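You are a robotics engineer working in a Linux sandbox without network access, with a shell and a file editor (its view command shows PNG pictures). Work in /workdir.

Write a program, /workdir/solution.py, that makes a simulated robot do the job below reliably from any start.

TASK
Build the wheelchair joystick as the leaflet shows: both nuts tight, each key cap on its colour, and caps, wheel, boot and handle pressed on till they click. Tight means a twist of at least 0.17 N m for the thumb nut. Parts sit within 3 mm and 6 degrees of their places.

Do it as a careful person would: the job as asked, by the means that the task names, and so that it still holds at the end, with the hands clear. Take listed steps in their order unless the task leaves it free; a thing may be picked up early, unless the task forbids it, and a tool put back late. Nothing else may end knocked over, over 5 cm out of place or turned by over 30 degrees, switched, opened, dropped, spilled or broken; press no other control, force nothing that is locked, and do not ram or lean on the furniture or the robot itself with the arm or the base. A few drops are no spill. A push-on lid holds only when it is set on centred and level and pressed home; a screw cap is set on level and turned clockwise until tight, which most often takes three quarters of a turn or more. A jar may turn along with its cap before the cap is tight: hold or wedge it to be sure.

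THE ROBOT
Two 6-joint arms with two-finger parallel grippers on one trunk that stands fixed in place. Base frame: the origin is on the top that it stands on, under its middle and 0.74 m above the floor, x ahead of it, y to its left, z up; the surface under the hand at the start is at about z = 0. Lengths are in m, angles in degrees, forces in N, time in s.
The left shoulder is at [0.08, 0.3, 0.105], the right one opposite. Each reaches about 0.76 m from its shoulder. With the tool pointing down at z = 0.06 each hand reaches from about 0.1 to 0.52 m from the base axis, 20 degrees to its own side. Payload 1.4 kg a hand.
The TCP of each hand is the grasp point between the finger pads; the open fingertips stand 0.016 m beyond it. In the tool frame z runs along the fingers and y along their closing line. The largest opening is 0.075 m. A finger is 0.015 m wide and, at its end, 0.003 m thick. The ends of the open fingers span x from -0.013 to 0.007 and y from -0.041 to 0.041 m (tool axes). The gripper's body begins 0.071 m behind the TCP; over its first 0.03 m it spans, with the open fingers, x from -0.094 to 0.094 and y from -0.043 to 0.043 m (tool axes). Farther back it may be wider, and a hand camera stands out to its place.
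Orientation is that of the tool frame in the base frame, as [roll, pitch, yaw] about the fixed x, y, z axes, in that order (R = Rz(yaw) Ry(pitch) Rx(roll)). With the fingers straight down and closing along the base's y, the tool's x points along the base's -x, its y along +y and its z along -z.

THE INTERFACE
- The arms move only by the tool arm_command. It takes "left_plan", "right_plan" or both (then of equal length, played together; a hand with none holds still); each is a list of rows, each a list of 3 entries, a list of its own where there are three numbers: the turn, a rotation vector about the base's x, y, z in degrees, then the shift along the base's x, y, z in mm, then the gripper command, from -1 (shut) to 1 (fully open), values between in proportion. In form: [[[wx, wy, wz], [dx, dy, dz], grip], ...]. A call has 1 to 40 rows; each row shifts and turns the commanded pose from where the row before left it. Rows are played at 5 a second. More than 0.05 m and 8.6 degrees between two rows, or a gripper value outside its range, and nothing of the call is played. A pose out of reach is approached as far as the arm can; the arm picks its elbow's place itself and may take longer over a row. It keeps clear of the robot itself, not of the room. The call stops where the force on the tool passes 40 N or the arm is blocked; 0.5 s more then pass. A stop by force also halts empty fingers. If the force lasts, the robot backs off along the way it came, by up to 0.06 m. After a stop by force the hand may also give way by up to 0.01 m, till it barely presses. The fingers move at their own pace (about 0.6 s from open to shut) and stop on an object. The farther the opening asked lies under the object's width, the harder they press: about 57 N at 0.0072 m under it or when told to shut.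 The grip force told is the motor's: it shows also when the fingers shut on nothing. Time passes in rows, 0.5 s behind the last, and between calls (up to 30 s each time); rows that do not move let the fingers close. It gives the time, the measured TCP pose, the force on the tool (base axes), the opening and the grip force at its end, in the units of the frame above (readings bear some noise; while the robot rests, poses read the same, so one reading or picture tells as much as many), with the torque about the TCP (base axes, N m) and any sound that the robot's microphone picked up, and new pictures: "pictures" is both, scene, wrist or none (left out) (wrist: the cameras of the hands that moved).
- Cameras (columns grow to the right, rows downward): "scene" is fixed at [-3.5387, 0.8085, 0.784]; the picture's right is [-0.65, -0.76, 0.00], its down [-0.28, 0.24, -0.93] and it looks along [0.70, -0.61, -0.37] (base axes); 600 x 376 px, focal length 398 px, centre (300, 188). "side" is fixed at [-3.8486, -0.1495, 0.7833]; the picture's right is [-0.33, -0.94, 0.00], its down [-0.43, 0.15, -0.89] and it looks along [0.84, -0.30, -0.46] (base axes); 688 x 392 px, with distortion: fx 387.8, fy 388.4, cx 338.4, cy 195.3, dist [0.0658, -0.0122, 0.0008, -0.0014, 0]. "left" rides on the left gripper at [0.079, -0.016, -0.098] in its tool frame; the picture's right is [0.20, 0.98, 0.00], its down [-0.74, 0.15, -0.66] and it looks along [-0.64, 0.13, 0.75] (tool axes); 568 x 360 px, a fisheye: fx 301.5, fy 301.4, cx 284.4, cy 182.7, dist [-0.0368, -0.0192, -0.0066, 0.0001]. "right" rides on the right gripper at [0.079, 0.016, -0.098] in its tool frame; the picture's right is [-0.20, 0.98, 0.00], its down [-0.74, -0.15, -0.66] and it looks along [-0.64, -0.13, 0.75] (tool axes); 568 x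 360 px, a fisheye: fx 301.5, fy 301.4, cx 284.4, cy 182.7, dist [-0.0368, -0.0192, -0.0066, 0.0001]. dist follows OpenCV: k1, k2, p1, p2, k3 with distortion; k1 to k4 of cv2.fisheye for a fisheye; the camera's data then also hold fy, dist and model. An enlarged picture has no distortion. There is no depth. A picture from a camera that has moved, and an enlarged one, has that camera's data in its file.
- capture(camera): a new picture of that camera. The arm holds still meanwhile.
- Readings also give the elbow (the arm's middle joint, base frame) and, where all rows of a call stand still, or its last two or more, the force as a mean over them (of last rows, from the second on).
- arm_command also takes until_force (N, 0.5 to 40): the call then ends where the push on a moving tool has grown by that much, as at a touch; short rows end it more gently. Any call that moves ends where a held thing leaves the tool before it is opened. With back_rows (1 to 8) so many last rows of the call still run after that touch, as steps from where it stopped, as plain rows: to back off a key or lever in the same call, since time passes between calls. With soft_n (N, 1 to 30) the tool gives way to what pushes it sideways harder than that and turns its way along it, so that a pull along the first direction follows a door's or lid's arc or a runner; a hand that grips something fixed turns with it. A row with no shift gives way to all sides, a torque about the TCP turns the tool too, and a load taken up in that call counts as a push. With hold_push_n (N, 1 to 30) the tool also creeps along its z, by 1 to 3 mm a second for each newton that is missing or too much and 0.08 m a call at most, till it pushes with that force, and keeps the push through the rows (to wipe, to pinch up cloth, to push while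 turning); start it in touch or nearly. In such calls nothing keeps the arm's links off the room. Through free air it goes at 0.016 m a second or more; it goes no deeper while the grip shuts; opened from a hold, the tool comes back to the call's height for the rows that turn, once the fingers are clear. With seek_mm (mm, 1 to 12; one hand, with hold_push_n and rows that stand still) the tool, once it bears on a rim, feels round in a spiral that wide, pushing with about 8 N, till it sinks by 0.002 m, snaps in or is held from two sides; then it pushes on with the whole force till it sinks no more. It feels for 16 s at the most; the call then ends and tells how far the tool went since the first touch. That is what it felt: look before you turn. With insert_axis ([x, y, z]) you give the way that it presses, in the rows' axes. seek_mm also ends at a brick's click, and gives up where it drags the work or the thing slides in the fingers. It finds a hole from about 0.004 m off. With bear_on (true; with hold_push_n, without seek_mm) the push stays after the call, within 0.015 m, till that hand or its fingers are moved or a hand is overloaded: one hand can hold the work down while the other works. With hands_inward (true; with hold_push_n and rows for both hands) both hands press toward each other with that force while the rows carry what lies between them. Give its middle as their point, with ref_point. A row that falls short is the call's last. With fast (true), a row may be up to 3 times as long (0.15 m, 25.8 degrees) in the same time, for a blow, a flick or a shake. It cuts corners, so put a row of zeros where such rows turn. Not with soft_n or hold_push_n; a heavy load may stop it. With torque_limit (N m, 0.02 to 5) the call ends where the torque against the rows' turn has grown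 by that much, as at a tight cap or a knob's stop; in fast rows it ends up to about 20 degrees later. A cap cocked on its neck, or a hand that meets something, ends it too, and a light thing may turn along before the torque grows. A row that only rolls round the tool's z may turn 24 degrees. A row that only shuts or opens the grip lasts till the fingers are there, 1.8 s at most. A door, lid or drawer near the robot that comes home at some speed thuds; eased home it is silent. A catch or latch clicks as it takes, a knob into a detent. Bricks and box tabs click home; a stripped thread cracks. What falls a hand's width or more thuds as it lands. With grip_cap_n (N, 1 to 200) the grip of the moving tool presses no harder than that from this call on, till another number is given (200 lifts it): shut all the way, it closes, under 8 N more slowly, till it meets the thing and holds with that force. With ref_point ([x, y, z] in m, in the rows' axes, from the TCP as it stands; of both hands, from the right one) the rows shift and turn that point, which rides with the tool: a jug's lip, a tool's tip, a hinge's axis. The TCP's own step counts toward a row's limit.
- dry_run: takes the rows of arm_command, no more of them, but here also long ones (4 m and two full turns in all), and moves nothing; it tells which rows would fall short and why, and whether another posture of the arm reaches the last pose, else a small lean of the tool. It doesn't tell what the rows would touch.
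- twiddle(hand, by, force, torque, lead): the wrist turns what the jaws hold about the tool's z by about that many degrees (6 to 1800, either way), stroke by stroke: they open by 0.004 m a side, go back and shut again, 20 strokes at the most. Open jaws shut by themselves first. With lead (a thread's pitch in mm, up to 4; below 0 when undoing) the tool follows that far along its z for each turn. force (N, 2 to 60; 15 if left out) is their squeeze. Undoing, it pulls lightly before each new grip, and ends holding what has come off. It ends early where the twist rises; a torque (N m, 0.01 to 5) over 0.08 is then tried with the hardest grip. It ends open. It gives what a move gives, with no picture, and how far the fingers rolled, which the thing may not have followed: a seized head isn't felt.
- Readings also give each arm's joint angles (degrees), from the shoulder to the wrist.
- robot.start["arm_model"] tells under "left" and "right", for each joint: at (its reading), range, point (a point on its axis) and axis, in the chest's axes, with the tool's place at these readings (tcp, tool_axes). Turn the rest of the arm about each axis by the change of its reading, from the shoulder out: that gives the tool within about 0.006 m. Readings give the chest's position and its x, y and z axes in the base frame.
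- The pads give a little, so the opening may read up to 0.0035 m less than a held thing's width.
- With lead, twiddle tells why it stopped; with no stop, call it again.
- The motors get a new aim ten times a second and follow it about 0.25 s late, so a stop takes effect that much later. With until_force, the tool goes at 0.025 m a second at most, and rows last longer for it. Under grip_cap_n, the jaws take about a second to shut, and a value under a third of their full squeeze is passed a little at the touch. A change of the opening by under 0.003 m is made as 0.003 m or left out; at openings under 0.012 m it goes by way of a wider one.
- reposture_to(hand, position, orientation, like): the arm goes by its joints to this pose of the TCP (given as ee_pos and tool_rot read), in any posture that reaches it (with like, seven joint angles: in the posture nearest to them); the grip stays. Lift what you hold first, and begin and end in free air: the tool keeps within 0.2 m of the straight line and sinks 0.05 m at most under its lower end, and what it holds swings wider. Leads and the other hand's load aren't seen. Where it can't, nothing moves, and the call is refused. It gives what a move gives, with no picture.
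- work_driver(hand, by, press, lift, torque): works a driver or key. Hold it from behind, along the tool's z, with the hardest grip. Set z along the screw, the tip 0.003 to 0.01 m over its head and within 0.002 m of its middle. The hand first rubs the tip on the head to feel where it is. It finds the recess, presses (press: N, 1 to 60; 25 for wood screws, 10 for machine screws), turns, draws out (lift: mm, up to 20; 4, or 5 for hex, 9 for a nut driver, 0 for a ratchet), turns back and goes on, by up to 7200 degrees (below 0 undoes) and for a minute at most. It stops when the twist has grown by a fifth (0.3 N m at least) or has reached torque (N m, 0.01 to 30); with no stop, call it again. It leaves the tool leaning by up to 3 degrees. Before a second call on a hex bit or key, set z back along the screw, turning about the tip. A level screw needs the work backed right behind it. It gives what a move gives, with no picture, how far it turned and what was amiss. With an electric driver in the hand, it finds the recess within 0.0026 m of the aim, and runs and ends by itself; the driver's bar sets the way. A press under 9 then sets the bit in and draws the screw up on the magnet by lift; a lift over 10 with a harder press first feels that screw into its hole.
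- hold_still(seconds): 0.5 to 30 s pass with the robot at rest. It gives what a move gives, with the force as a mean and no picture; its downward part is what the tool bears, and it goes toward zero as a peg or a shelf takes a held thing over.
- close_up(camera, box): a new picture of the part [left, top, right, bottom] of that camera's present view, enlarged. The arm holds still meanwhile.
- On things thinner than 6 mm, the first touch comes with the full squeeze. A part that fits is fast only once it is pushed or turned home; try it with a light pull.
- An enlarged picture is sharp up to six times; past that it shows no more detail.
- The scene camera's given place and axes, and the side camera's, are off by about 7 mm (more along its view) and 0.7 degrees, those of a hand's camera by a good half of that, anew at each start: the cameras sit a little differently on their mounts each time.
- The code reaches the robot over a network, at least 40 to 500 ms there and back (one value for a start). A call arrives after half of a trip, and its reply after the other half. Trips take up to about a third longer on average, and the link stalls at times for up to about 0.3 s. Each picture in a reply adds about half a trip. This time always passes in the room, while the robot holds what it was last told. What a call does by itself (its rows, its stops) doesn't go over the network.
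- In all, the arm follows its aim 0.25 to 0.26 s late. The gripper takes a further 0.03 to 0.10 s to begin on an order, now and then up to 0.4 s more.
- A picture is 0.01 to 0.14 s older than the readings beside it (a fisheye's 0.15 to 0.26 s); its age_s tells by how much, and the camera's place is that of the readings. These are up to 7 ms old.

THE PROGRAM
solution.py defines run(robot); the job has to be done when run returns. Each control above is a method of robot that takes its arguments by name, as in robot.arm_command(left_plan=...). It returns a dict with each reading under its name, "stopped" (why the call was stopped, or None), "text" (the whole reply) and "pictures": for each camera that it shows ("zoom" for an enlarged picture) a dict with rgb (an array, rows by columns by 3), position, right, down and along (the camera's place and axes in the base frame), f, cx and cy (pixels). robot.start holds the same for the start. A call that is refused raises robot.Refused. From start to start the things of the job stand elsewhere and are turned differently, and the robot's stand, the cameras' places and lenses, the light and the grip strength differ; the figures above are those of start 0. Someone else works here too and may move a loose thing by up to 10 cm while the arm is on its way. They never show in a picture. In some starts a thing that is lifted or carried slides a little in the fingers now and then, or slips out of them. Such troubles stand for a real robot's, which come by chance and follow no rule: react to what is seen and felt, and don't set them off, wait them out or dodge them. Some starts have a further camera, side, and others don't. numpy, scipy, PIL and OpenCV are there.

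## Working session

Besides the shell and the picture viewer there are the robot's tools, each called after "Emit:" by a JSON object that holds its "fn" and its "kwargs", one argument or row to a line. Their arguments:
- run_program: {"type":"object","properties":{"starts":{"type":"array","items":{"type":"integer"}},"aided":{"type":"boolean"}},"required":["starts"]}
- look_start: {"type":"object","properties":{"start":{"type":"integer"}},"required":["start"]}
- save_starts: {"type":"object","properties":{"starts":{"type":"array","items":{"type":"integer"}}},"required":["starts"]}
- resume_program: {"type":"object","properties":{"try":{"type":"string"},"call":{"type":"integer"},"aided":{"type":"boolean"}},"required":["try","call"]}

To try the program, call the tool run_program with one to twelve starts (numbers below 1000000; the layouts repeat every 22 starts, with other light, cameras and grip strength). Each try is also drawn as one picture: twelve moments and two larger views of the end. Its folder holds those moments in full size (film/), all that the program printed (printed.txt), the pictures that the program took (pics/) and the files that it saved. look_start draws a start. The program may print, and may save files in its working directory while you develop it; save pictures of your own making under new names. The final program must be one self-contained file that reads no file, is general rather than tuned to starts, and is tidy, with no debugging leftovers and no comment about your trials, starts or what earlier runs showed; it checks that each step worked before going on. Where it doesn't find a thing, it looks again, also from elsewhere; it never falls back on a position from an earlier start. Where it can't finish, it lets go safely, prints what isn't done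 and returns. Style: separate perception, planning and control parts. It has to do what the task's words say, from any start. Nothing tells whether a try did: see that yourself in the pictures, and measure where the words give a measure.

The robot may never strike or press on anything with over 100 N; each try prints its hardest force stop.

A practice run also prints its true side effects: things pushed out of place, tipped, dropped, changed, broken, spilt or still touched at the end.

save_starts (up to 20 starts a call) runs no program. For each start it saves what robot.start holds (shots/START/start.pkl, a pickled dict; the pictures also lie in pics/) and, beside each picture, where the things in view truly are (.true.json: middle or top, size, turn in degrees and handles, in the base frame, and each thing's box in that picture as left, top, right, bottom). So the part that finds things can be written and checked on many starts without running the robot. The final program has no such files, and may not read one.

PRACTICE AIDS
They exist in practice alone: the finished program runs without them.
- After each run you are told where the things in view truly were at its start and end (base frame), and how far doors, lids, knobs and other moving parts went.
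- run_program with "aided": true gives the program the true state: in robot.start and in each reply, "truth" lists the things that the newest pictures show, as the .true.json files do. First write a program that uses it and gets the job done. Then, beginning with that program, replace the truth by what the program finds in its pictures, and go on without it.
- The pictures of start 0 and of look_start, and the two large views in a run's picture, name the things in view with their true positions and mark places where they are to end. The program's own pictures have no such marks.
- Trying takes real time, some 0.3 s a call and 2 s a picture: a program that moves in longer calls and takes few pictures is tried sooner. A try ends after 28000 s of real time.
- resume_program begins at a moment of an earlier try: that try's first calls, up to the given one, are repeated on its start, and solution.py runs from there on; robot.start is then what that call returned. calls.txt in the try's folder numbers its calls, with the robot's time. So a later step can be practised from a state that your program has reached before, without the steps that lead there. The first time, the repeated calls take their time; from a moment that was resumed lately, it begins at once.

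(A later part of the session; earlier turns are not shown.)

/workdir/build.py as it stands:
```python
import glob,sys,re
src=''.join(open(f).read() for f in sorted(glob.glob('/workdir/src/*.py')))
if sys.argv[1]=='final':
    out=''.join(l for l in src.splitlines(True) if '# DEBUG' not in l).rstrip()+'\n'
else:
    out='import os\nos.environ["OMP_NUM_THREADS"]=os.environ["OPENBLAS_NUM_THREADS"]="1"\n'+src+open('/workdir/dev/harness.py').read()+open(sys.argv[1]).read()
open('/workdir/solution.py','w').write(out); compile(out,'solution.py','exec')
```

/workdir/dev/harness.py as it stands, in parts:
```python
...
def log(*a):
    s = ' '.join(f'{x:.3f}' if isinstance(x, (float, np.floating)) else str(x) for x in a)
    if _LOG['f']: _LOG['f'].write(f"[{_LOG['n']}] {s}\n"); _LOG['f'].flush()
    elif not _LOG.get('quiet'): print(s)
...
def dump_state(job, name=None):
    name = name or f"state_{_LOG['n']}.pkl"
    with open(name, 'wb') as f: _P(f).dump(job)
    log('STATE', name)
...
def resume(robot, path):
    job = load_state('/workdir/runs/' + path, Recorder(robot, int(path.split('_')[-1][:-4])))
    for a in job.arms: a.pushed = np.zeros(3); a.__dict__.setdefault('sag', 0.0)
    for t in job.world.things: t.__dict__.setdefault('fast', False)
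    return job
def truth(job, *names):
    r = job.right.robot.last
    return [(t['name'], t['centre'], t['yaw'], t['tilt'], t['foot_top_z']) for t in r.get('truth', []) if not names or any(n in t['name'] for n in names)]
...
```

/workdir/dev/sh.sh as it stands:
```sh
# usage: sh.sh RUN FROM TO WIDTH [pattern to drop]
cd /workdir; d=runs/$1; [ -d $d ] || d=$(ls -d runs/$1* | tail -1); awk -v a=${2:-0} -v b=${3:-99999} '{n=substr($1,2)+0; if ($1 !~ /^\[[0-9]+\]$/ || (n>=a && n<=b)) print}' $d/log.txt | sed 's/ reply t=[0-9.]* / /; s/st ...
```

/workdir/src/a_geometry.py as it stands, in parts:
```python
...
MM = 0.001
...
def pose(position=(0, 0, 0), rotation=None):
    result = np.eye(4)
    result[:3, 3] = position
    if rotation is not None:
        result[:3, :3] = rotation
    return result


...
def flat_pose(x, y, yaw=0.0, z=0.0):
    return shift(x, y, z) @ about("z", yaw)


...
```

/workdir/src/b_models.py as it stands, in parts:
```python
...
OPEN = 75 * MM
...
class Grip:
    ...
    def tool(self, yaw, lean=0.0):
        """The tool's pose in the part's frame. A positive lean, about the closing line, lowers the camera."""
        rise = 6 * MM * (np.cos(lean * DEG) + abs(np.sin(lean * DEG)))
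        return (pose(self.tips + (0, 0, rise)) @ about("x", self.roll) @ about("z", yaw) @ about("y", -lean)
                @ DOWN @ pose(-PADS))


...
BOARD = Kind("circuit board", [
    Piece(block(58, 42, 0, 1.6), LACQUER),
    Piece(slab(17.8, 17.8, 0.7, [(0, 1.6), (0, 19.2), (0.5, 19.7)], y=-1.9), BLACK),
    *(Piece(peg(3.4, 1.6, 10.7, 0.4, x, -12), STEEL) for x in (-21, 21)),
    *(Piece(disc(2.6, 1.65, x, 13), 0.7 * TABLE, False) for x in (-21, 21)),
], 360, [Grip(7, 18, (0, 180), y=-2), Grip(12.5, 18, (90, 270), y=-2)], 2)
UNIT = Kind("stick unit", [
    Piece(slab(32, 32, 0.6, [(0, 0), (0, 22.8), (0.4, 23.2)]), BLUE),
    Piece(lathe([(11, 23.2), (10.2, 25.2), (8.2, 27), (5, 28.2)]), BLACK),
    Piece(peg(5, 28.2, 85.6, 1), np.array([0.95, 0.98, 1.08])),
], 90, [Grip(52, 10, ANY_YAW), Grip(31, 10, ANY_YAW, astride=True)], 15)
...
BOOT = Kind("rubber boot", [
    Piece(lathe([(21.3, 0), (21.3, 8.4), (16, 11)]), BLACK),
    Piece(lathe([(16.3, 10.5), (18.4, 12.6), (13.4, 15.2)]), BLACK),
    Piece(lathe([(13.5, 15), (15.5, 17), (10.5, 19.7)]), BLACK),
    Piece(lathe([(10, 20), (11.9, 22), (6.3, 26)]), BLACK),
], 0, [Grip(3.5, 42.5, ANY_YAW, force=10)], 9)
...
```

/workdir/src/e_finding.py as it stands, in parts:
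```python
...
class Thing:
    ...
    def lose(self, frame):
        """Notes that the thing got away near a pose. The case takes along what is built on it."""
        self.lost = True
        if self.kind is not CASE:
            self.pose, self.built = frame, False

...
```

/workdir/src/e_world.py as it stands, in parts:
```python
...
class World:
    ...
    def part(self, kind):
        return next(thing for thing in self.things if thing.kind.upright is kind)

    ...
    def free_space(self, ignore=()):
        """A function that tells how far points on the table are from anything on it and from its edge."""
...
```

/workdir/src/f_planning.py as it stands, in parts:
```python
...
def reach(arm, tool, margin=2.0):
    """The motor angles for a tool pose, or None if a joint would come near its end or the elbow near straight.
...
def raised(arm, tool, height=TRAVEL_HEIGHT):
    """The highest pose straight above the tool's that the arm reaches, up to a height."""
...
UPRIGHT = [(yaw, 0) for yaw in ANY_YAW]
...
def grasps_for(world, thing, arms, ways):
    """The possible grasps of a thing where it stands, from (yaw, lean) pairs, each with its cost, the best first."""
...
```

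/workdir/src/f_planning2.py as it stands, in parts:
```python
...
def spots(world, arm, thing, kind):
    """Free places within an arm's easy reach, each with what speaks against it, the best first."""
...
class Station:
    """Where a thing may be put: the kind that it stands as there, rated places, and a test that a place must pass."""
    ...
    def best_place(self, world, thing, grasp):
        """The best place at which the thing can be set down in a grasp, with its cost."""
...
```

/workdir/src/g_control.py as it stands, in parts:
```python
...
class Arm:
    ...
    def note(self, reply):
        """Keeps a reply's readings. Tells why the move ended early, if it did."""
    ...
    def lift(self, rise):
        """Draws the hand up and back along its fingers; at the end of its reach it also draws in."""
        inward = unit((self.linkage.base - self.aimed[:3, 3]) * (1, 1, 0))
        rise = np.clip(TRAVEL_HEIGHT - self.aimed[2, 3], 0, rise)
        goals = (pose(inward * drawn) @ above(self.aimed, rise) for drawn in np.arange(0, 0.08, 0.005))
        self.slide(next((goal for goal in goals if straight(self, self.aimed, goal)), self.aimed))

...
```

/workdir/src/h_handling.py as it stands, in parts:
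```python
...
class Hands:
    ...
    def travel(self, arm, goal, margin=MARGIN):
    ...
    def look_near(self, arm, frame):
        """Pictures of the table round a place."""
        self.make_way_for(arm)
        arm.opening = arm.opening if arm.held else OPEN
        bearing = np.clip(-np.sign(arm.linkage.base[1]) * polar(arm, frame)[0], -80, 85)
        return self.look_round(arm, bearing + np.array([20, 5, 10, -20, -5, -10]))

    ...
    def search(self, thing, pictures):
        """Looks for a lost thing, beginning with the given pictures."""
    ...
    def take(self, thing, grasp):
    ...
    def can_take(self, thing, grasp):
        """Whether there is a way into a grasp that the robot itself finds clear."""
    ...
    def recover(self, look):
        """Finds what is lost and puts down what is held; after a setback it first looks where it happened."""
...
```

Emit:
{"fn": "run_program", "kwargs": {
  "starts": [20,21,66,67,68,69,70,72,73,74,75,76]
}}

```text
start 20: the program ran to its end; ended at 1757 s after 868 calls; force stops 0; side effects: none; picture: runs/047_start20/film.png
truly, at the start (base frame, m): joystick case middle [0.204, 0.132, 0.028], turned -16.0 degrees; stick unit middle [0.225, 0.251, 0.043], turned 134.0 degrees; circuit board middle [0.119, 0.02, 0.01], turned 136.0 degrees; joystick cover middle [0.405, 0.187, 0.01], turned 99.0 degrees; thumb nut middle [0.286, -0.039, 0.007], turned 110.0 degrees; thumb nut middle [0.392, -0.256, 0.007], turned 68.0 degrees; key cap middle [0.331, 0.118, 0.006], turned 12.0 degrees; key cap middle [0.298, 0.054, 0.006], turned -31.0 degrees; speed wheel middle [0.353, -0.019, 0.008], turned 95.0 degrees; rubber boot middle [0.091, -0.089, 0.013], turned -113.0 degrees;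 stick handle middle [0.383, -0.089, 0.014], turned -127.0 degrees; ruler middle [0.66, -0.37, 0.002], turned -82.0 degrees; joystick leaflet middle [0.596, 0.048, 0.133], turned -98.0 degrees; calculator middle [0.64, 0.5, 0.01], turned -98.0 degrees
truly, at the end (base frame, m): joystick case middle [0.328, -0.351, 0.028], turned -9.0 degrees; stick unit middle [0.357, -0.356, 0.047], turned -10.0 degrees; joystick cover middle [0.328, -0.352, 0.043], turned -9.0 degrees; thumb nut middle [0.252, -0.339, 0.05], turned 20.0 degrees; thumb nut middle [0.404, -0.364, 0.05], turned 21.0 degrees; key cap middle [0.319, -0.332, 0.05], turned -128.0 degrees; key cap middle [0.316, -0.35, 0.05], turned -87.0 degrees; key cap middle [0.313, -0.367, 0.05], turned -16.0 degrees; speed wheel middle [0.285, -0.345, 0.053], turned 36.0 degrees; rubber boot middle [0.358, -0.356, 0.057], turned -168.0 degrees; stick handle middle [0.357, -0.356, 0.099], turned 88.0 degrees
calls 868 clock 1757.2 cpu 143

start 21: the program ran to its end; ended at 1872 s after 795 calls; force stops 0; side effects: none; picture: runs/047_start21/film.png
truly, at the start (base frame, m): joystick case middle [0.41, -0.15, 0.028], turned -7.0 degrees; stick unit middle [0.267, -0.33, 0.043], turned 72.0 degrees; circuit board middle [0.244, -0.106, 0.01], turned 15.0 degrees; joystick cover middle [0.16, 0.068, 0.01], turned 106.0 degrees; thumb nut middle [0.257, -0.03, 0.007], turned 49.0 degrees; thumb nut middle [0.532, -0.49, 0.007], turned 72.0 degrees; key cap middle [0.417, -0.32, 0.006], turned 44.0 degrees; key cap middle [0.376, -0.275, 0.006], turned 120.0 degrees; speed wheel middle [0.224, -0.367, 0.008], turned 2.0 degrees; rubber boot middle [0.216, -0.211, 0.013], turned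 -95.0 degrees; stick handle middle [0.52, -0.349, 0.014], turned -35.0 degrees; calculator middle [0.24, 0.382, 0.01], turned -53.0 degrees; joystick leaflet middle [0.485, 0.081, 0.133], turned -40.0 degrees
truly, at the end (base frame, m): joystick case middle [0.283, -0.505, 0.028], turned -47.0 degrees; stick unit middle [0.303, -0.527, 0.047], turned 43.0 degrees; circuit board middle [0.262, -0.482, 0.018], turned -47.0 degrees; joystick cover middle [0.282, -0.505, 0.043], turned -47.0 degrees; thumb nut middle [0.23, -0.448, 0.05], turned -84.0 degrees; thumb nut middle [0.335, -0.561, 0.05], turned 26.0 degrees; key cap middle [0.287, -0.484, 0.05], turned -165.0 degrees; key cap middle [0.274, -0.497, 0.05], turned 93.0 degrees; key cap middle [0.261, -0.509, 0.05], turned 164.0 degrees; speed wheel middle [0.253, -0.474, 0.053], turned -38.0 degrees; rubber boot middle [0.303, -0.527, 0.057], turned -167.0 degrees; stick handle middle [0.303, -0.527, 0.099], turned 178.0 degrees; calculator middle [0.24, 0.382, 0.01], turned -53.0 degrees; joystick leaflet middle [0.485, 0.081, 0.133], turned -40.0 degrees
calls 795 clock 1872.1 cpu 132

start 66: the program ran to its end; ended at 1709 s after 818 calls; force stops 0; side effects: none; picture: runs/047_start66/film.png
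truly, at the start (base frame, m): joystick case middle [0.325, -0.176, 0.028], turned -42.0 degrees; stick unit middle [0.326, 0.008, 0.043], turned -148.0 degrees; circuit board middle [0.197, -0.264, 0.01], turned -77.0 degrees; joystick cover middle [0.17, 0.143, 0.01], turned 47.0 degrees; thumb nut middle [0.382, -0.024, 0.007], turned 34.0 degrees; key cap middle [0.542, -0.228, 0.006], turned -103.0 degrees; key cap middle [0.278, -0.427, 0.006], turned 45.0 degrees; key cap middle [0.234, -0.186, 0.006], turned -28.0 degrees; speed wheel middle [0.341, -0.057, 0.008], turned -101.0 degrees; rubber boot middle [0.424, -0.304, 0.013], turned 68.0 degrees; stick handle middle [0.522, -0.163, 0.014], turned -64.0 degrees; calculator middle [0.24, 0.382, 0.01], turned -53.0 degrees; joystick leaflet middle [0.555, 0.013, 0.133], turned -47.0 degrees
truly, at the end (base frame, m): joystick case middle [0.346, -0.217, 0.028], turned 26.0 degrees; stick unit middle [0.372, -0.204, 0.047], turned -64.0 degrees; circuit board middle [0.318, -0.231, 0.018], turned 26.0 degrees; joystick cover middle [0.346, -0.218, 0.043], turned 26.0 degrees; thumb nut middle [0.415, -0.184, 0.05], turned 79.0 degrees; thumb nut middle [0.277, -0.251, 0.05], turned 67.0 degrees; key cap middle [0.327, -0.207, 0.05], turned 100.0 degrees; key cap middle [0.335, -0.223, 0.05], turned -160.0 degrees; key cap middle [0.343, -0.239, 0.05], turned 53.0 degrees; speed wheel middle [0.307, -0.236, 0.053], turned -123.0 degrees; rubber boot middle [0.373, -0.204, 0.057], turned 94.0 degrees; stick handle middle [0.372, -0.204, 0.099], turned -165.0 degrees; calculator middle [0.24, 0.382, 0.01], turned -53.0 degrees
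calls 818 clock 1709.0 cpu 163

start 67: the program ran to its end; ended at 1703 s after 841 calls; force stops 0; side effects: none; picture: runs/047_start67/film.png
truly, at the start (base frame, m): joystick case middle [0.259, -0.133, 0.028], turned 10.0 degrees; stick unit middle [0.327, -0.038, 0.043], turned 76.0 degrees; joystick cover middle [0.291, 0.203, 0.01], turned 178.0 degrees; thumb nut middle [0.264, 0.093, 0.007], turned 131.0 degrees; thumb nut middle [0.382, -0.442, 0.007], turned 5.0 degrees; key cap middle [0.437, -0.317, 0.006], turned -53.0 degrees; key cap middle [0.353, 0.04, 0.006], turned 94.0 degrees; speed wheel middle [0.409, -0.112, 0.008], turned 61.0 degrees; stick handle middle [0.393, -0.028, 0.014], turned -179.0 degrees; calculator middle [0.64, 0.4, 0.01], turned -98.0 degrees; joystick leaflet middle [0.599, 0.025, 0.133], turned -94.0 degrees; ruler middle [0.66, -0.47, 0.002], turned -82.0 degrees
truly, at the end (base frame, m): joystick case middle [0.269, -0.475, 0.028], turned -46.0 degrees; stick unit middle [0.29, -0.497, 0.047], turned -46.0 degrees; joystick cover middle [0.269, -0.474, 0.043], turned -46.0 degrees; thumb nut middle [0.323, -0.53, 0.05], turned -28.0 degrees; thumb nut middle [0.216, -0.419, 0.05], turned -47.0 degrees; key cap middle [0.273, -0.453, 0.05], turned -10.0 degrees; key cap middle [0.261, -0.466, 0.05], turned -58.0 degrees; key cap middle [0.248, -0.478, 0.05], turned 45.0 degrees; speed wheel middle [0.239, -0.443, 0.053], turned -14.0 degrees; rubber boot middle [0.29, -0.496, 0.057], turned 62.0 degrees; stick handle middle [0.29, -0.497, 0.099], turned 131.0 degrees; target ball middle [0.233, 0.792, 0.035], turned -90.0 degrees
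calls 841 clock 1703.2 cpu 142

start 68: the program ran to its end; ended at 3946 s after 1914 calls; force stops 0; side effects: none; picture: runs/047_start68/film.png
truly, at the start (base frame, m): joystick case middle [0.193, -0.2, 0.028], turned 72.0 degrees; stick unit middle [0.239, 0.143, 0.043], turned 21.0 degrees; circuit board middle [0.058, -0.117, 0.01], turned -137.0 degrees; joystick cover middle [0.25, -0.04, 0.01], turned -44.0 degrees; thumb nut middle [0.398, -0.272, 0.007], turned -173.0 degrees; thumb nut middle [0.315, -0.457, 0.007], turned -131.0 degrees; key cap middle [0.557, -0.36, 0.006], turned -164.0 degrees; key cap middle [0.409, -0.172, 0.006], turned 176.0 degrees; key cap middle [0.365, -0.144, 0.006], turned 96.0 degrees; speed wheel middle [0.316, -0.342, 0.008], turned -131.0 degrees; rubber boot middle [0.32, -0.256, 0.013], turned -92.0 degrees; stick handle middle [0.52, -0.294, 0.014], turned -152.0 degrees; calculator middle [0.24, 0.382, 0.01], turned -53.0 degrees; joystick leaflet middle [0.533, -0.003, 0.133], turned -45.0 degrees
truly, at the end (base frame, m): joystick case middle [0.273, -0.523, 0.028], turned -38.0 degrees; stick unit middle [0.296, -0.542, 0.047], turned -128.0 degrees; circuit board middle [0.249, -0.504, 0.018], turned -39.0 degrees; joystick cover middle [0.274, -0.523, 0.043], turned -38.0 degrees; thumb nut middle [0.213, -0.475, 0.05], turned 113.0 degrees; thumb nut middle [0.334, -0.571, 0.05], turned -172.0 degrees; key cap middle [0.557, -0.36, 0.006], turned -164.0 degrees; key cap middle [0.409, -0.172, 0.006], turned 176.0 degrees; key cap middle [0.34, -0.452, 0.006], turned 60.0 degrees; speed wheel middle [0.316, -0.342, 0.008], turned -131.0 degrees; rubber boot middle [0.32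, -0.256, 0.013], turned -92.0 degrees; stick handle middle [0.52, -0.294, 0.014], turned -152.0 degrees; calculator middle [0.24, 0.382, 0.01], turned -53.0 degrees
Setback with the green cap: the green cap slipped out of the fingers.
Setback with the green cap: the green cap does not go into its seat.
Setback with the green cap: the green cap does not go into its seat.
Setback with the green cap: the green cap does not go into its seat.
Setback with the green cap: the green cap does not go into its seat.
Setback with the green cap: the green cap does not go into its seat.
Setback with the green cap: the green cap does not go into its seat.
Setback with the green cap: the green cap does not go into its seat.
Setback with the green cap: the green cap does not go into its seat.
Setback with the green cap: the green cap does not go into its seat.
Stopped: the green cap could not be fitted. Not done: green cap, yellow cap, red cap, speed wheel, rubber boot, handle.
calls 1914 clock 3946.1 cpu 170

start 69: the program ran to its end; ended at 1668 s after 827 calls; force stops 0; side effects: none; picture: runs/047_start69/film.png
truly, at the start (base frame, m): joystick case middle [0.171, -0.207, 0.028], turned -89.0 degrees; stick unit middle [0.354, -0.334, 0.043], turned -40.0 degrees; circuit board middle [0.28, -0.164, 0.01], turned 127.0 degrees; joystick cover middle [0.37, 0.092, 0.01], turned -101.0 degrees; thumb nut middle [0.312, -0.075, 0.007], turned -149.0 degrees; thumb nut middle [0.377, -0.391, 0.007], turned -2.0 degrees; key cap middle [0.379, -0.24, 0.006], turned 95.0 degrees; key cap middle [0.256, -0.259, 0.006], turned -75.0 degrees; speed wheel middle [0.355, -0.134, 0.008], turned 124.0 degrees; rubber boot middle [0.391, -0.072, 0.013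], turned -137.0 degrees; joystick leaflet middle [0.563, -0.101, 0.133], turned -90.0 degrees; calculator middle [0.64, 0.3, 0.01], turned -98.0 degrees; ruler middle [0.66, -0.57, 0.002], turned -82.0 degrees; target ball middle [0.233, 0.692, 0.035], turned -90.0 degrees
truly, at the end (base frame, m): joystick case middle [0.312, -0.465, 0.028], turned -31.0 degrees; stick unit middle [0.337, -0.48, 0.047], turned -31.0 degrees; joystick cover middle [0.311, -0.465, 0.043], turned -31.0 degrees; thumb nut middle [0.246, -0.425, 0.05], turned 104.0 degrees; thumb nut middle [0.378, -0.504, 0.05], turned -48.0 degrees; key cap middle [0.31, -0.443, 0.05], turned 140.0 degrees; key cap middle [0.301, -0.459, 0.05], turned -26.0 degrees; key cap middle [0.292, -0.474, 0.05], turned 143.0 degrees; speed wheel middle [0.274, -0.443, 0.053], turned 74.0 degrees; rubber boot middle [0.337, -0.48, 0.057], turned 144.0 degrees; stick handle middle [0.337, -0.48, 0.099], turned 148.0 degrees; target ball middle [0.233, 0.692, 0.035], turned -90.0 degrees; target ball middle [0.157, 0.736, 0.035], turned -90.0 degrees; target ball middle [0.233, 0.78, 0.035], turned -90.0 degrees; ball holder middle [0.195, 0.78, 0.006], turned -90.0 degrees
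calls 827 clock 1668.2 cpu 143

start 70: the program ran to its end; ended at 1716 s after 819 calls; force stops 0; side effects: none; picture: runs/047_start70/film.png
truly, at the start (base frame, m): joystick case middle [0.258, -0.181, 0.028], turned 91.0 degrees; stick unit middle [0.178, -0.142, 0.043], turned -56.0 degrees; circuit board middle [0.279, -0.02, 0.01], turned 92.0 degrees; joystick cover middle [0.401, 0.015, 0.01], turned 116.0 degrees; thumb nut middle [0.246, -0.617, 0.007], turned -23.0 degrees; thumb nut middle [0.409, -0.207, 0.007], turned -67.0 degrees; key cap middle [0.442, -0.432, 0.006], turned -169.0 degrees; key cap middle [0.341, -0.216, 0.006], turned 44.0 degrees; key cap middle [0.214, -0.479, 0.006], turned -132.0 degrees; speed wheel middle [0.427, -0.387, 0.008], turned -72.0 degrees; rubber boot middle [0.369, -0.297, 0.013], turned 28.0 degrees; stick handle middle [0.135, -0.403, 0.014], turned 13.0 degrees; joystick leaflet middle [0.584, -0.163, 0.133], turned -88.0 degrees; calculator middle [0.64, 0.2, 0.01], turned -98.0 degrees; cone holder middle [0.355, 0.69, 0.011], turned -90.0 degrees; target ball middle [0.157, 0.636, 0.035], turned -90.0 degrees
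truly, at the end (base frame, m): joystick case middle [0.313, -0.435, 0.028], turned -43.0 degrees; stick unit middle [0.335, -0.456, 0.047], turned -133.0 degrees; circuit board middle [0.291, -0.415, 0.018], turned -43.0 degrees; joystick cover middle [0.313, -0.436, 0.043], turned -43.0 degrees; thumb nut middle [0.257, -0.383, 0.05], turned -29.0 degrees; thumb nut middle [0.37, -0.487, 0.05], turned -143.0 degrees; key cap middle [0.316, -0.414, 0.05], turned -90.0 degrees; key cap middle [0.304, -0.428, 0.05], turned 77.0 degrees; key cap middle [0.292, -0.441, 0.05], turned -35.0 degrees; speed wheel middle [0.281, -0.407, 0.053], turned -80.0 degrees; rubber boot middle [0.335, -0.456, 0.057], turned -10.0 degrees; stick handle middle [0.335, -0.456, 0.099], turned 147.0 degrees; target ball middle [0.157, 0.636, 0.035], turned -90.0 degrees; target ball middle [0.233, 0.68, 0.035], turned -90.0 degrees; joystick leaflet middle [0.584, -0.163, 0.133], turned -88.0 degrees; ball holder middle [0.195, 0.68, 0.006], turned -90.0 degrees
calls 819 clock 1716.0 cpu 140

start 72: the program ran to its end; ended at 1712 s after 817 calls; force stops 0; side effects: none; picture: runs/047_start72/film.png
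truly, at the start (base frame, m): joystick case middle [0.373, -0.135, 0.028], turned 44.0 degrees; stick unit middle [0.347, -0.048, 0.043], turned -36.0 degrees; joystick cover middle [0.152, 0.062, 0.01], turned -50.0 degrees; thumb nut middle [0.61, -0.164, 0.007], turned 178.0 degrees; thumb nut middle [0.528, -0.459, 0.007], turned -142.0 degrees; key cap middle [0.484, -0.318, 0.006], turned 90.0 degrees; key cap middle [0.26, -0.439, 0.006], turned 114.0 degrees; speed wheel middle [0.37, -0.368, 0.008], turned -106.0 degrees; rubber boot middle [0.261, -0.248, 0.013], turned 24.0 degrees; stick handle middle [0.441, -0.163, 0.014], turned 128.0 degrees; calculator middle [0.24, 0.382, 0.01], turned -53.0 degrees; joystick leaflet middle [0.486, 0.078, 0.133], turned -45.0 degrees
truly, at the end (base frame, m): joystick case middle [0.248, -0.505, 0.028], turned -44.0 degrees; stick unit middle [0.269, -0.525, 0.047], turned -44.0 degrees; circuit board middle [0.225, -0.484, 0.018], turned -44.0 degrees; joystick cover middle [0.247, -0.504, 0.043], turned -44.0 degrees; thumb nut middle [0.303, -0.558, 0.05], turned 71.0 degrees; thumb nut middle [0.192, -0.451, 0.05], turned 51.0 degrees; key cap middle [0.251, -0.483, 0.05], turned 133.0 degrees; key cap middle [0.238, -0.496, 0.05], turned -77.0 degrees; key cap middle [0.226, -0.509, 0.05], turned 108.0 degrees; speed wheel middle [0.216, -0.474, 0.053], turned -144.0 degrees; rubber boot middle [0.269, -0.525, 0.057], turned -34.0 degrees; stick handle middle [0.269, -0.525, 0.099], turned 134.0 degrees; calculator middle [0.24, 0.382, 0.01], turned -53.0 degrees; joystick leaflet middle [0.486, 0.078, 0.133], turned -45.0 degrees
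Setback with the stick unit: the stick unit slipped out of the fingers.
calls 817 clock 1711.8 cpu 138

start 73: the program ran to its end; ended at 1689 s after 775 calls; force stops 0; side effects: none; picture: runs/047_start73/film.png
truly, at the start (base frame, m): joystick case middle [0.263, -0.191, 0.028], turned -44.0 degrees; stick unit middle [0.333, -0.138, 0.043], turned 125.0 degrees; circuit board middle [0.232, -0.366, 0.01], turned -41.0 degrees; joystick cover middle [0.148, 0.028, 0.01], turned 142.0 degrees; thumb nut middle [0.269, -0.067, 0.007], turned -107.0 degrees; thumb nut middle [0.435, -0.204, 0.007], turned 27.0 degrees; key cap middle [0.327, -0.3, 0.006], turned 16.0 degrees; key cap middle [0.441, -0.331, 0.006], turned 60.0 degrees; key cap middle [0.39, -0.235, 0.006], turned -57.0 degrees; speed wheel middle [0.346, -0.358, 0.008], turned -69.0 degrees; rubber boot middle [0.63, -0.267, 0.013], turned 127.0 degrees; stick handle middle [0.425, -0.267, 0.014], turned 57.0 degrees; calculator middle [0.24, 0.382, 0.01], turned -53.0 degrees; joystick leaflet middle [0.456, 0.076, 0.133], turned -41.0 degrees
truly, at the end (base frame, m): joystick case middle [0.283, -0.502, 0.028], turned -30.0 degrees; stick unit middle [0.309, -0.516, 0.047], turned 61.0 degrees; circuit board middle [0.256, -0.486, 0.018], turned -29.0 degrees; joystick cover middle [0.283, -0.502, 0.043], turned -29.0 degrees; thumb nut middle [0.216, -0.464, 0.05], turned 153.0 degrees; thumb nut middle [0.35, -0.54, 0.05], turned -72.0 degrees; key cap middle [0.281, -0.48, 0.05], turned 72.0 degrees; key cap middle [0.273, -0.496, 0.05], turned 130.0 degrees; key cap middle [0.264, -0.512, 0.05], turned -42.0 degrees; speed wheel middle [0.246, -0.481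, 0.053], turned -83.0 degrees; rubber boot middle [0.309, -0.517, 0.057], turned 98.0 degrees; stick handle middle [0.309, -0.516, 0.099], turned 156.0 degrees; calculator middle [0.24, 0.382, 0.01], turned -53.0 degrees; joystick leaflet middle [0.456, 0.076, 0.133], turned -41.0 degrees
calls 775 clock 1688.8 cpu 124

start 74: the program ran to its end; ended at 1858 s after 832 calls; force stops 0; side effects: none; picture: runs/047_start74/film.png
truly, at the start (base frame, m): joystick case middle [0.19, -0.096, 0.028], turned 11.0 degrees; stick unit middle [0.379, -0.319, 0.043], turned 122.0 degrees; circuit board middle [0.158, -0.212, 0.01], turned 32.0 degrees; joystick cover middle [0.356, 0.051, 0.01], turned -82.0 degrees; thumb nut middle [0.196, -0.388, 0.007], turned -104.0 degrees; key cap middle [0.327, -0.292, 0.006], turned 41.0 degrees; key cap middle [0.422, -0.193, 0.006], turned -133.0 degrees; rubber boot middle [0.302, -0.455, 0.013], turned 144.0 degrees; stick handle middle [0.261, -0.633, 0.014], turned -81.0 degrees; joystick leaflet middle [0.585, -0.26, 0.133], turned -79.0 degrees; calculator middle [0.64, 0.2, 0.01], turned -98.0 degrees; target ball middle [0.233, 0.592, 0.035], turned -90.0 degrees; cone holder middle [0.355, 0.69, 0.011], turned -90.0 degrees; target ball middle [0.157, 0.636, 0.035], turned -90.0 degrees; ball holder middle [0.195, 0.68, 0.006], turned -90.0 degrees
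truly, at the end (base frame, m): joystick case middle [0.354, -0.381, 0.028], turned -21.0 degrees; stick unit middle [0.382, -0.391, 0.047], turned 69.0 degrees; circuit board middle [0.325, -0.37, 0.018], turned -21.0 degrees; joystick cover middle [0.354, -0.381, 0.043], turned -21.0 degrees; thumb nut middle [0.282, -0.354, 0.05], turned -19.0 degrees; thumb nut middle [0.426, -0.408, 0.05], turned -97.0 degrees; key cap middle [0.349, -0.36, 0.05], turned 92.0 degrees; key cap middle [0.342, -0.377, 0.05], turned -150.0 degrees; key cap middle [0.336, -0.393, 0.05], turned -123.0 degrees; speed wheel middle [0.313, -0.366, 0.053], turned 75.0 degrees; rubber boot middle [0.382, -0.391, 0.057], turned -179.0 degrees; stick handle middle [0.382, -0.391, 0.099], turned 154.0 degrees; target ball middle [0.233, 0.592, 0.035], turned -90.0 degrees; target ball middle [0.157, 0.636, 0.035], turned -90.0 degrees; target ball middle [0.233, 0.68, 0.035], turned -90.0 degrees; ball holder middle [0.195, 0.68, 0.006], turned -90.0 degrees
Setback with the cover: the cover is not where it was.
calls 832 clock 1857.4 cpu 142

start 75: the program ran to its end; ended at 1691 s after 845 calls; force stops 0; side effects: none; picture: runs/047_start75/film.png
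truly, at the start (base frame, m): joystick case middle [0.356, -0.21, 0.028], turned -49.0 degrees; stick unit middle [0.121, 0.028, 0.043], turned -40.0 degrees; circuit board middle [0.358, -0.056, 0.01], turned -143.0 degrees; joystick cover middle [0.239, 0.023, 0.01], turned 123.0 degrees; thumb nut middle [0.23, -0.127, 0.007], turned -3.0 degrees; thumb nut middle [0.559, -0.333, 0.007], turned 116.0 degrees; key cap middle [0.245, -0.275, 0.006], turned 140.0 degrees; key cap middle [0.203, -0.288, 0.006], turned 67.0 degrees; speed wheel middle [0.421, -0.378, 0.008], turned -140.0 degrees; rubber boot middle [0.187, -0.347, 0.013], turned 124.0 degrees; stick handle middle [0.495, -0.393, 0.014], turned -46.0 degrees; joystick leaflet middle [0.534, 0.031, 0.133], turned -33.0 degrees; calculator middle [0.24, 0.382, 0.01], turned -53.0 degrees
truly, at the end (base frame, m): joystick case middle [0.334, -0.164, 0.028], turned 27.0 degrees; stick unit middle [0.36, -0.15, 0.047], turned 27.0 degrees; circuit board middle [0.306, -0.178, 0.018], turned 27.0 degrees; joystick cover middle [0.334, -0.163, 0.043], turned 27.0 degrees; thumb nut middle [0.265, -0.198, 0.05], turned -55.0 degrees; thumb nut middle [0.402, -0.129, 0.05], turned 123.0 degrees; key cap middle [0.315, -0.152, 0.05], turned -98.0 degrees; key cap middle [0.323, -0.168, 0.05], turned 131.0 degrees; key cap middle [0.331, -0.185, 0.05], turned 8.0 degrees; speed wheel middle [0.296, -0.182, 0.053], turned -94.0 degrees; rubber boot middle [0.361, -0.15, 0.057], turned -139.0 degrees; stick handle middle [0.36, -0.15, 0.099], turned -155.0 degrees; calculator middle [0.24, 0.382, 0.01], turned -53.0 degrees
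Setback with the circuit board: the circuit board is not where it was.
calls 845 clock 1690.9 cpu 138

start 76: the program ran to its end; ended at 1692 s after 822 calls; force stops 0; side effects: none; picture: runs/047_start76/film.png
truly, at the start (base frame, m): joystick case middle [0.24, -0.334, 0.028], turned -36.0 degrees; stick unit middle [0.357, -0.137, 0.043], turned 131.0 degrees; circuit board middle [0.082, -0.066, 0.01], turned -38.0 degrees; joystick cover middle [0.205, 0.057, 0.01], turned 76.0 degrees; thumb nut middle [0.624, -0.34, 0.007], turned 21.0 degrees; key cap middle [0.529, -0.383, 0.006], turned -25.0 degrees; key cap middle [0.451, -0.206, 0.006], turned 37.0 degrees; speed wheel middle [0.309, -0.249, 0.008], turned -71.0 degrees; rubber boot middle [0.271, -0.529, 0.013], turned 2.0 degrees; stick handle middle [0.388, -0.276, 0.014], turned 29.0 degrees; calculator middle [0.24, 0.311, 0.01], turned -53.0 degrees; joystick leaflet middle [0.548, -0.058, 0.133], turned -49.0 degrees
truly, at the end (base frame, m): joystick case middle [0.319, -0.406, 0.028], turned -23.0 degrees; stick unit middle [0.347, -0.418, 0.047], turned 67.0 degrees; circuit board middle [0.291, -0.394, 0.018], turned -23.0 degrees; joystick cover middle [0.32, -0.406, 0.043], turned -22.0 degrees; thumb nut middle [0.391, -0.436, 0.05], turned -13.0 degrees; thumb nut middle [0.248, -0.377, 0.05], turned 176.0 degrees; key cap middle [0.315, -0.385, 0.05], turned 158.0 degrees; key cap middle [0.308, -0.402, 0.05], turned -95.0 degrees; key cap middle [0.302, -0.418, 0.05], turned 121.0 degrees; speed wheel middle [0.28, -0.39, 0.053], turned -107.0 degrees; rubber boot middle [0.347, -0.418, 0.057], turned 21.0 degrees; stick handle middle [0.347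, -0.418, 0.099], turned 160.0 degrees; calculator middle [0.24, 0.311, 0.01], turned -53.0 degrees
calls 822 clock 1692.0 cpu 130
```

```bash
cd /workdir; grep -E "FOUND|SETBACK|TAKE|PUT|candidate green|look green|in hand green|down|sunk|felt" runs/047_start68/log.txt | awk '/TAKE green/{f=1} f' | cut -c1-190 | head -32; ls runs/047_start68/ov_* | sed 's/.*ov_//' | sort -n | awk -F_ '$1>560' | head -24 | tr '\n' ' '
```

```text
[591] TAKE green cap [ 347.33 -150.52   -0.08] right 15 0 36.000
[594]    look green cap [ 0.   -0.03  2.58 -0.86  0.24 -0.03] 0.973 0.970 51.186 z -0.117
[599]    in hand green cap firm [-0.01 -0.01 -0.02 -0.56  0.55  0.  ] 0.665 slid [-0.01 -0.01 -0.02 -0.56  0.55  0.  ] 0.665
[602] SETBACK the green cap slipped out of the fingers
[622]    candidate green cap [ 327.5 -185.     0. ] 0.811 0.969 252.927 -0.816
[622] FOUND green cap [ 328.66 -185.52   -0.32] -9.684
[623] TAKE green cap [ 328.66 -185.52   -0.32] right 30 0 36.000
[626]    look green cap [-0.    0.   -0.7   0.53  0.72  0.34] 0.538 0.467 28.376 z 0.024
[631]    in hand green cap firm [-0.01  0.   -0.   -0.21  0.39  0.01] 0.418 slid [-0.01  0.   -0.   -0.21  0.39  0.01] 0.418
[635]    in hand green cap firm [ 0.01  0.02 -0.    0.    0.04 -0.04] 0.786 slid [ 0.01  0.02  0.    0.    0.03 -0.03] 0.786
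[639]    in hand green cap firm [-0.   -0.    0.   -0.    0.03  0.36] 0.855 slid [-0.   -0.    0.   -0.    0.03  0.36] 0.855
[641]    sunk to 5.586 of 0.500
[643]    felt 4 5.497
[646]    sunk to 5.596 of 0.500
[648]    felt 4 5.439
[653]    sunk to 5.325 of 0.500
[655]    felt 4 5.357
[660]    sunk to 5.460 of 0.500
[662]    felt 4 5.569
[666]    sunk to 5.576 of 0.500
[668]    felt 4 5.474
[673]    sunk to 5.756 of 0.500
[675]    felt 4 5.336
[680]    sunk to 5.269 of 0.500
[682]    felt 4 5.313
[686]    sunk to 5.451 of 0.500
[688]    felt 4 5.489
[696]    sunk to 5.719 of 0.500
[698]    felt 4 5.555
[702]    sunk to 5.589 of 0.500
[704]    felt 4 5.261
[711]    sunk to 5.494 of 0.500
567_96.jpg 567_97.jpg 575_98.jpg 575_99.jpg 590_100.jpg 590_101.jpg 594_102.jpg 599_103.jpg 626_104.jpg 631_105.jpg 635_106.jpg 636_107.jpg 639_108.jpg 639_109.jpg 755_110.jpg 760_111.jpg 764_112.jpg 771_113.jpg 775_114.jpg 776_115.jpg 779_116.jpg 779_117.jpg 905_118.jpg 910_119.jpg 
```

```bash
cd /workdir; python3 - <<'E'
import cv2,numpy as np,glob
fs=['runs/047_start68/ov_%s.jpg'%s for s in ('594_102','599_103','626_104','631_105','635_106','771_113')]
ims=[cv2.resize(cv2.imread(f),(400,400)) for f in fs]
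cv2.imwrite('/tmp/a.png',np.vstack([np.hstack(ims[:3]),np.hstack(ims[3:])]))
E
sh dev/sh.sh 047_start68 598 603 220 "dry"
```

```text
[598] right z=17.6 lag=[-0.32 0.06 -0.03 -2.09 -1.29 -1.86] F=[0.5 -0.4 -0.1] Tz=[0.01 0.03 0.04] w=13 gf=53.5 
[599] in hand green cap firm [-0.01 -0.01 -0.02 -0.56 0.55 0. ] 0.665 slid [-0.01 -0.01 -0.02 -0.56 0.55 0. ] 0.665
[600] right z=41.7 lag=[-0.47 0.32 -0.03 -2.56 -1.27 -5.78] F=[-0.7 -0.2 -0.8] Tz=[-0.02 0.01 -0.01] w=13 gf=53.9 
[602] right z=106.0 lag=[7.09 -3.21 -17.29 133.9 362.99 20.21] F=[0.4 -0.3 1.2] Tz=[0. 0.03 -0.01] w=0 gf=37.1 stop=stopped in row 8 (right hand): the held thing left the tool; the commanded pose is now the measured one 
[602] SETBACK the green cap slipped out of the fingers
[603] right z=105.9 lag=[0.03 0.14 0.01 -0.3 -0.2 -0.2 ] F=[1.7 -0.2 0.3] Tz=[0.01 -0.01 -0.01] w=10 gf=0.1 
```

View /tmp/a.png

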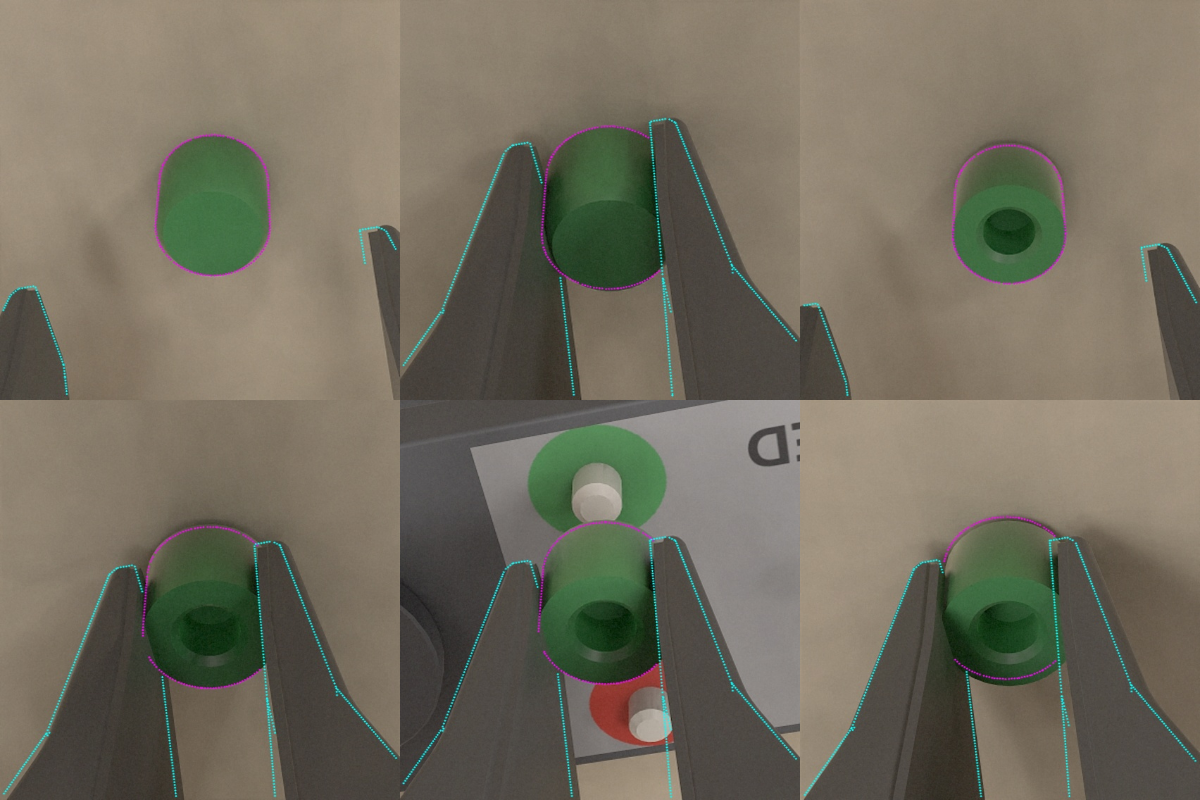

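```bash
cd /workdir; for f in $(grep -l "slipped" runs/03[4-9]*/log.txt runs/040*/log.txt runs/047*/log.txt); do grep -B1 "SETBACK.*slipped" $f | grep -v "^--" | paste - - | sed -E 's/.* z=([0-9.]+) .*stop=(.{0,22}).*SETBACK the ([a-z ]+) slipped.*/\3: tool z \1 /'; done
```

```text
handle: tool z 109.1 
rubber boot: tool z 48.7 
cover: tool z 45.2 
circuit board: tool z 36.8 
cover: tool z 27.1 
handle: tool z 108.6 
thumb nut: tool z 52.9 
cover: tool z 55.7 
thumb nut: tool z 108.5 
circuit board: tool z 79.9 
case: tool z 81.0 
green cap: tool z 106.0 
stick unit: tool z 129.2 
```

```bash
cd /workdir; cat > /tmp/x_drop.py <<'E'
def drop(job,t,rng,height):
    w=job.world; arm=job.right; kind=t.kind
    g=next(g for _,g in grasps_for(w,t,[arm],UPRIGHT) if job.can_take(t,g))
    job.take(t,g)
    room=w.free_space([t]); sp=sorted([(c-20*min(room(f[:3,3]),0.13),f) for c,f in spots(w,arm,t,kind)],key=lambda e:e[0])
    place=Station(kind,sp).best_place(w,t,g)[1]
    goal=raised(arm,place@g.tool,(place@g.tool)[2,3]+height-0.012)
    a=rng.uniform(0,6.28); d=np.array([np.cos(a),np.sin(a),0])*rng.choice([0.2,0.8]); d[2]=0.5
    goal=pose(-d*0.04)@goal
    job.travel(arm,pose(-d*0.05)@goal)
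    path=[arm.linkage.tool(q) for s in np.arange(-0.032,0.06,0.018) for q in [reach(arm,pose(d*s)@goal,0.0)] if q is not None]
    rows=arm.rows(path)
    for r in rows[2:]: r[2]=2*g.opening/OPEN-1
    arm.held=None; arm.opening=g.opening
    r=arm.robot.arm_command(right_plan=rows); arm.aim=path[-1]; arm.note(r); arm.lift(0.05)
    t.lose(place); return place
def run(robot):
    job = resume(robot, '040_start57/state_139.pkl'); w=job.world; arm=job.right; rng=np.random.default_rng(3)
    for kind,name,n in ((BOOT,'rubber boot',6),(BOARD,'circuit board',5),(UNIT,'stick unit',6)):
        t=w.part(kind); res=[]
        for k in range(n):
            try:
                job.recover(look=False)
                place=drop(job,t,rng,0.1)
                pics=job.look_near(arm,place)
                e=min(arm.robot.truth[name],key=lambda e:np.linalg.norm(e[0][:2]-place[:2,3]/MM))
                res.append((e[2],int(np.linalg.norm(e[0][:2]-place[:2,3]/MM))))
                if e[2]>8:
                    t.pose=flat_pose(*(e[0][:2]*MM)); t.lost=False; log('TOPPLED',name,e); break
                job.search(t,pics)
            except Setback as s: res.append(str(s)); job.recover(look=True)
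            except Exception as s: res.append(repr(s)); break
        print(kind.name,res)
    dump_state(job)
E
python3 build.py /tmp/x_drop.py
```

```text
(no output)
```

Emit:
{"fn": "resume_program", "kwargs": {
  "try": "040_start57",
  "call": 139,
  "aided": true
}}

```text
start 57: the program ran to its end; ended at 1127 s after 445 calls; force stops 0; side effects: none; picture: runs/048_start57/film.png
truly, at the start (base frame, m): joystick case middle [0.184, 0.01, 0.028], turned 1.0 degrees; stick unit middle [0.281, -0.1, 0.043], turned -95.0 degrees; circuit board middle [0.377, -0.008, 0.01], turned 17.0 degrees; joystick cover middle [0.262, 0.163, 0.01], turned 49.0 degrees; thumb nut middle [0.322, -0.237, 0.007], turned -3.0 degrees; thumb nut middle [0.436, -0.314, 0.007], turned -4.0 degrees; key cap middle [0.225, -0.148, 0.006], turned 70.0 degrees; key cap middle [0.239, -0.285, 0.006], turned 163.0 degrees; speed wheel middle [0.389, -0.099, 0.008], turned 124.0 degrees; rubber boot middle [0.363, -0.163, 0.013], turned 15.0 degrees; stick handle middle [0.256, -0.198, 0.014], turned 80.0 degrees; calculator middle [0.64, 0.4, 0.01], turned -98.0 degrees; joystick leaflet middle [0.589, -0.028, 0.133], turned -84.0 degrees; ruler middle [0.66, -0.47, 0.002], turned -82.0 degrees
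truly, at the end (base frame, m): joystick case middle [0.184, 0.01, 0.028], turned 1.0 degrees; stick unit middle [0.116, -0.465, 0.016], turned 62.0 degrees; circuit board middle [0.205, -0.526, 0.01], turned -54.0 degrees; joystick cover middle [0.262, 0.163, 0.01], turned 49.0 degrees; thumb nut middle [0.322, -0.237, 0.007], turned -3.0 degrees; thumb nut middle [0.436, -0.314, 0.007], turned -4.0 degrees; key cap middle [0.136, -0.078, 0.006], turned 158.0 degrees; key cap middle [0.225, -0.148, 0.006], turned 70.0 degrees; key cap middle [0.239, -0.285, 0.006], turned 163.0 degrees; speed wheel middle [0.389, -0.099, 0.008], turned 124.0 degrees; rubber boot middle [0.34, -0.41, 0.013], turned -18.0 degrees; stick handle middle [0.256, -0.198, 0.014], turned 80.0 degrees; target ball middle [0.233, 0.792, 0.035], turned -90.0 degrees
rubber boot [(0, 13), (0, 7), (0, 8), (0, 13), (0, 12), (0, 13)]
circuit board [(0, 15), (0, 16), 'there is no free way for the hand', (0, 35), (0, 40)]
stick unit [(0, 12), (90, 105)]
```

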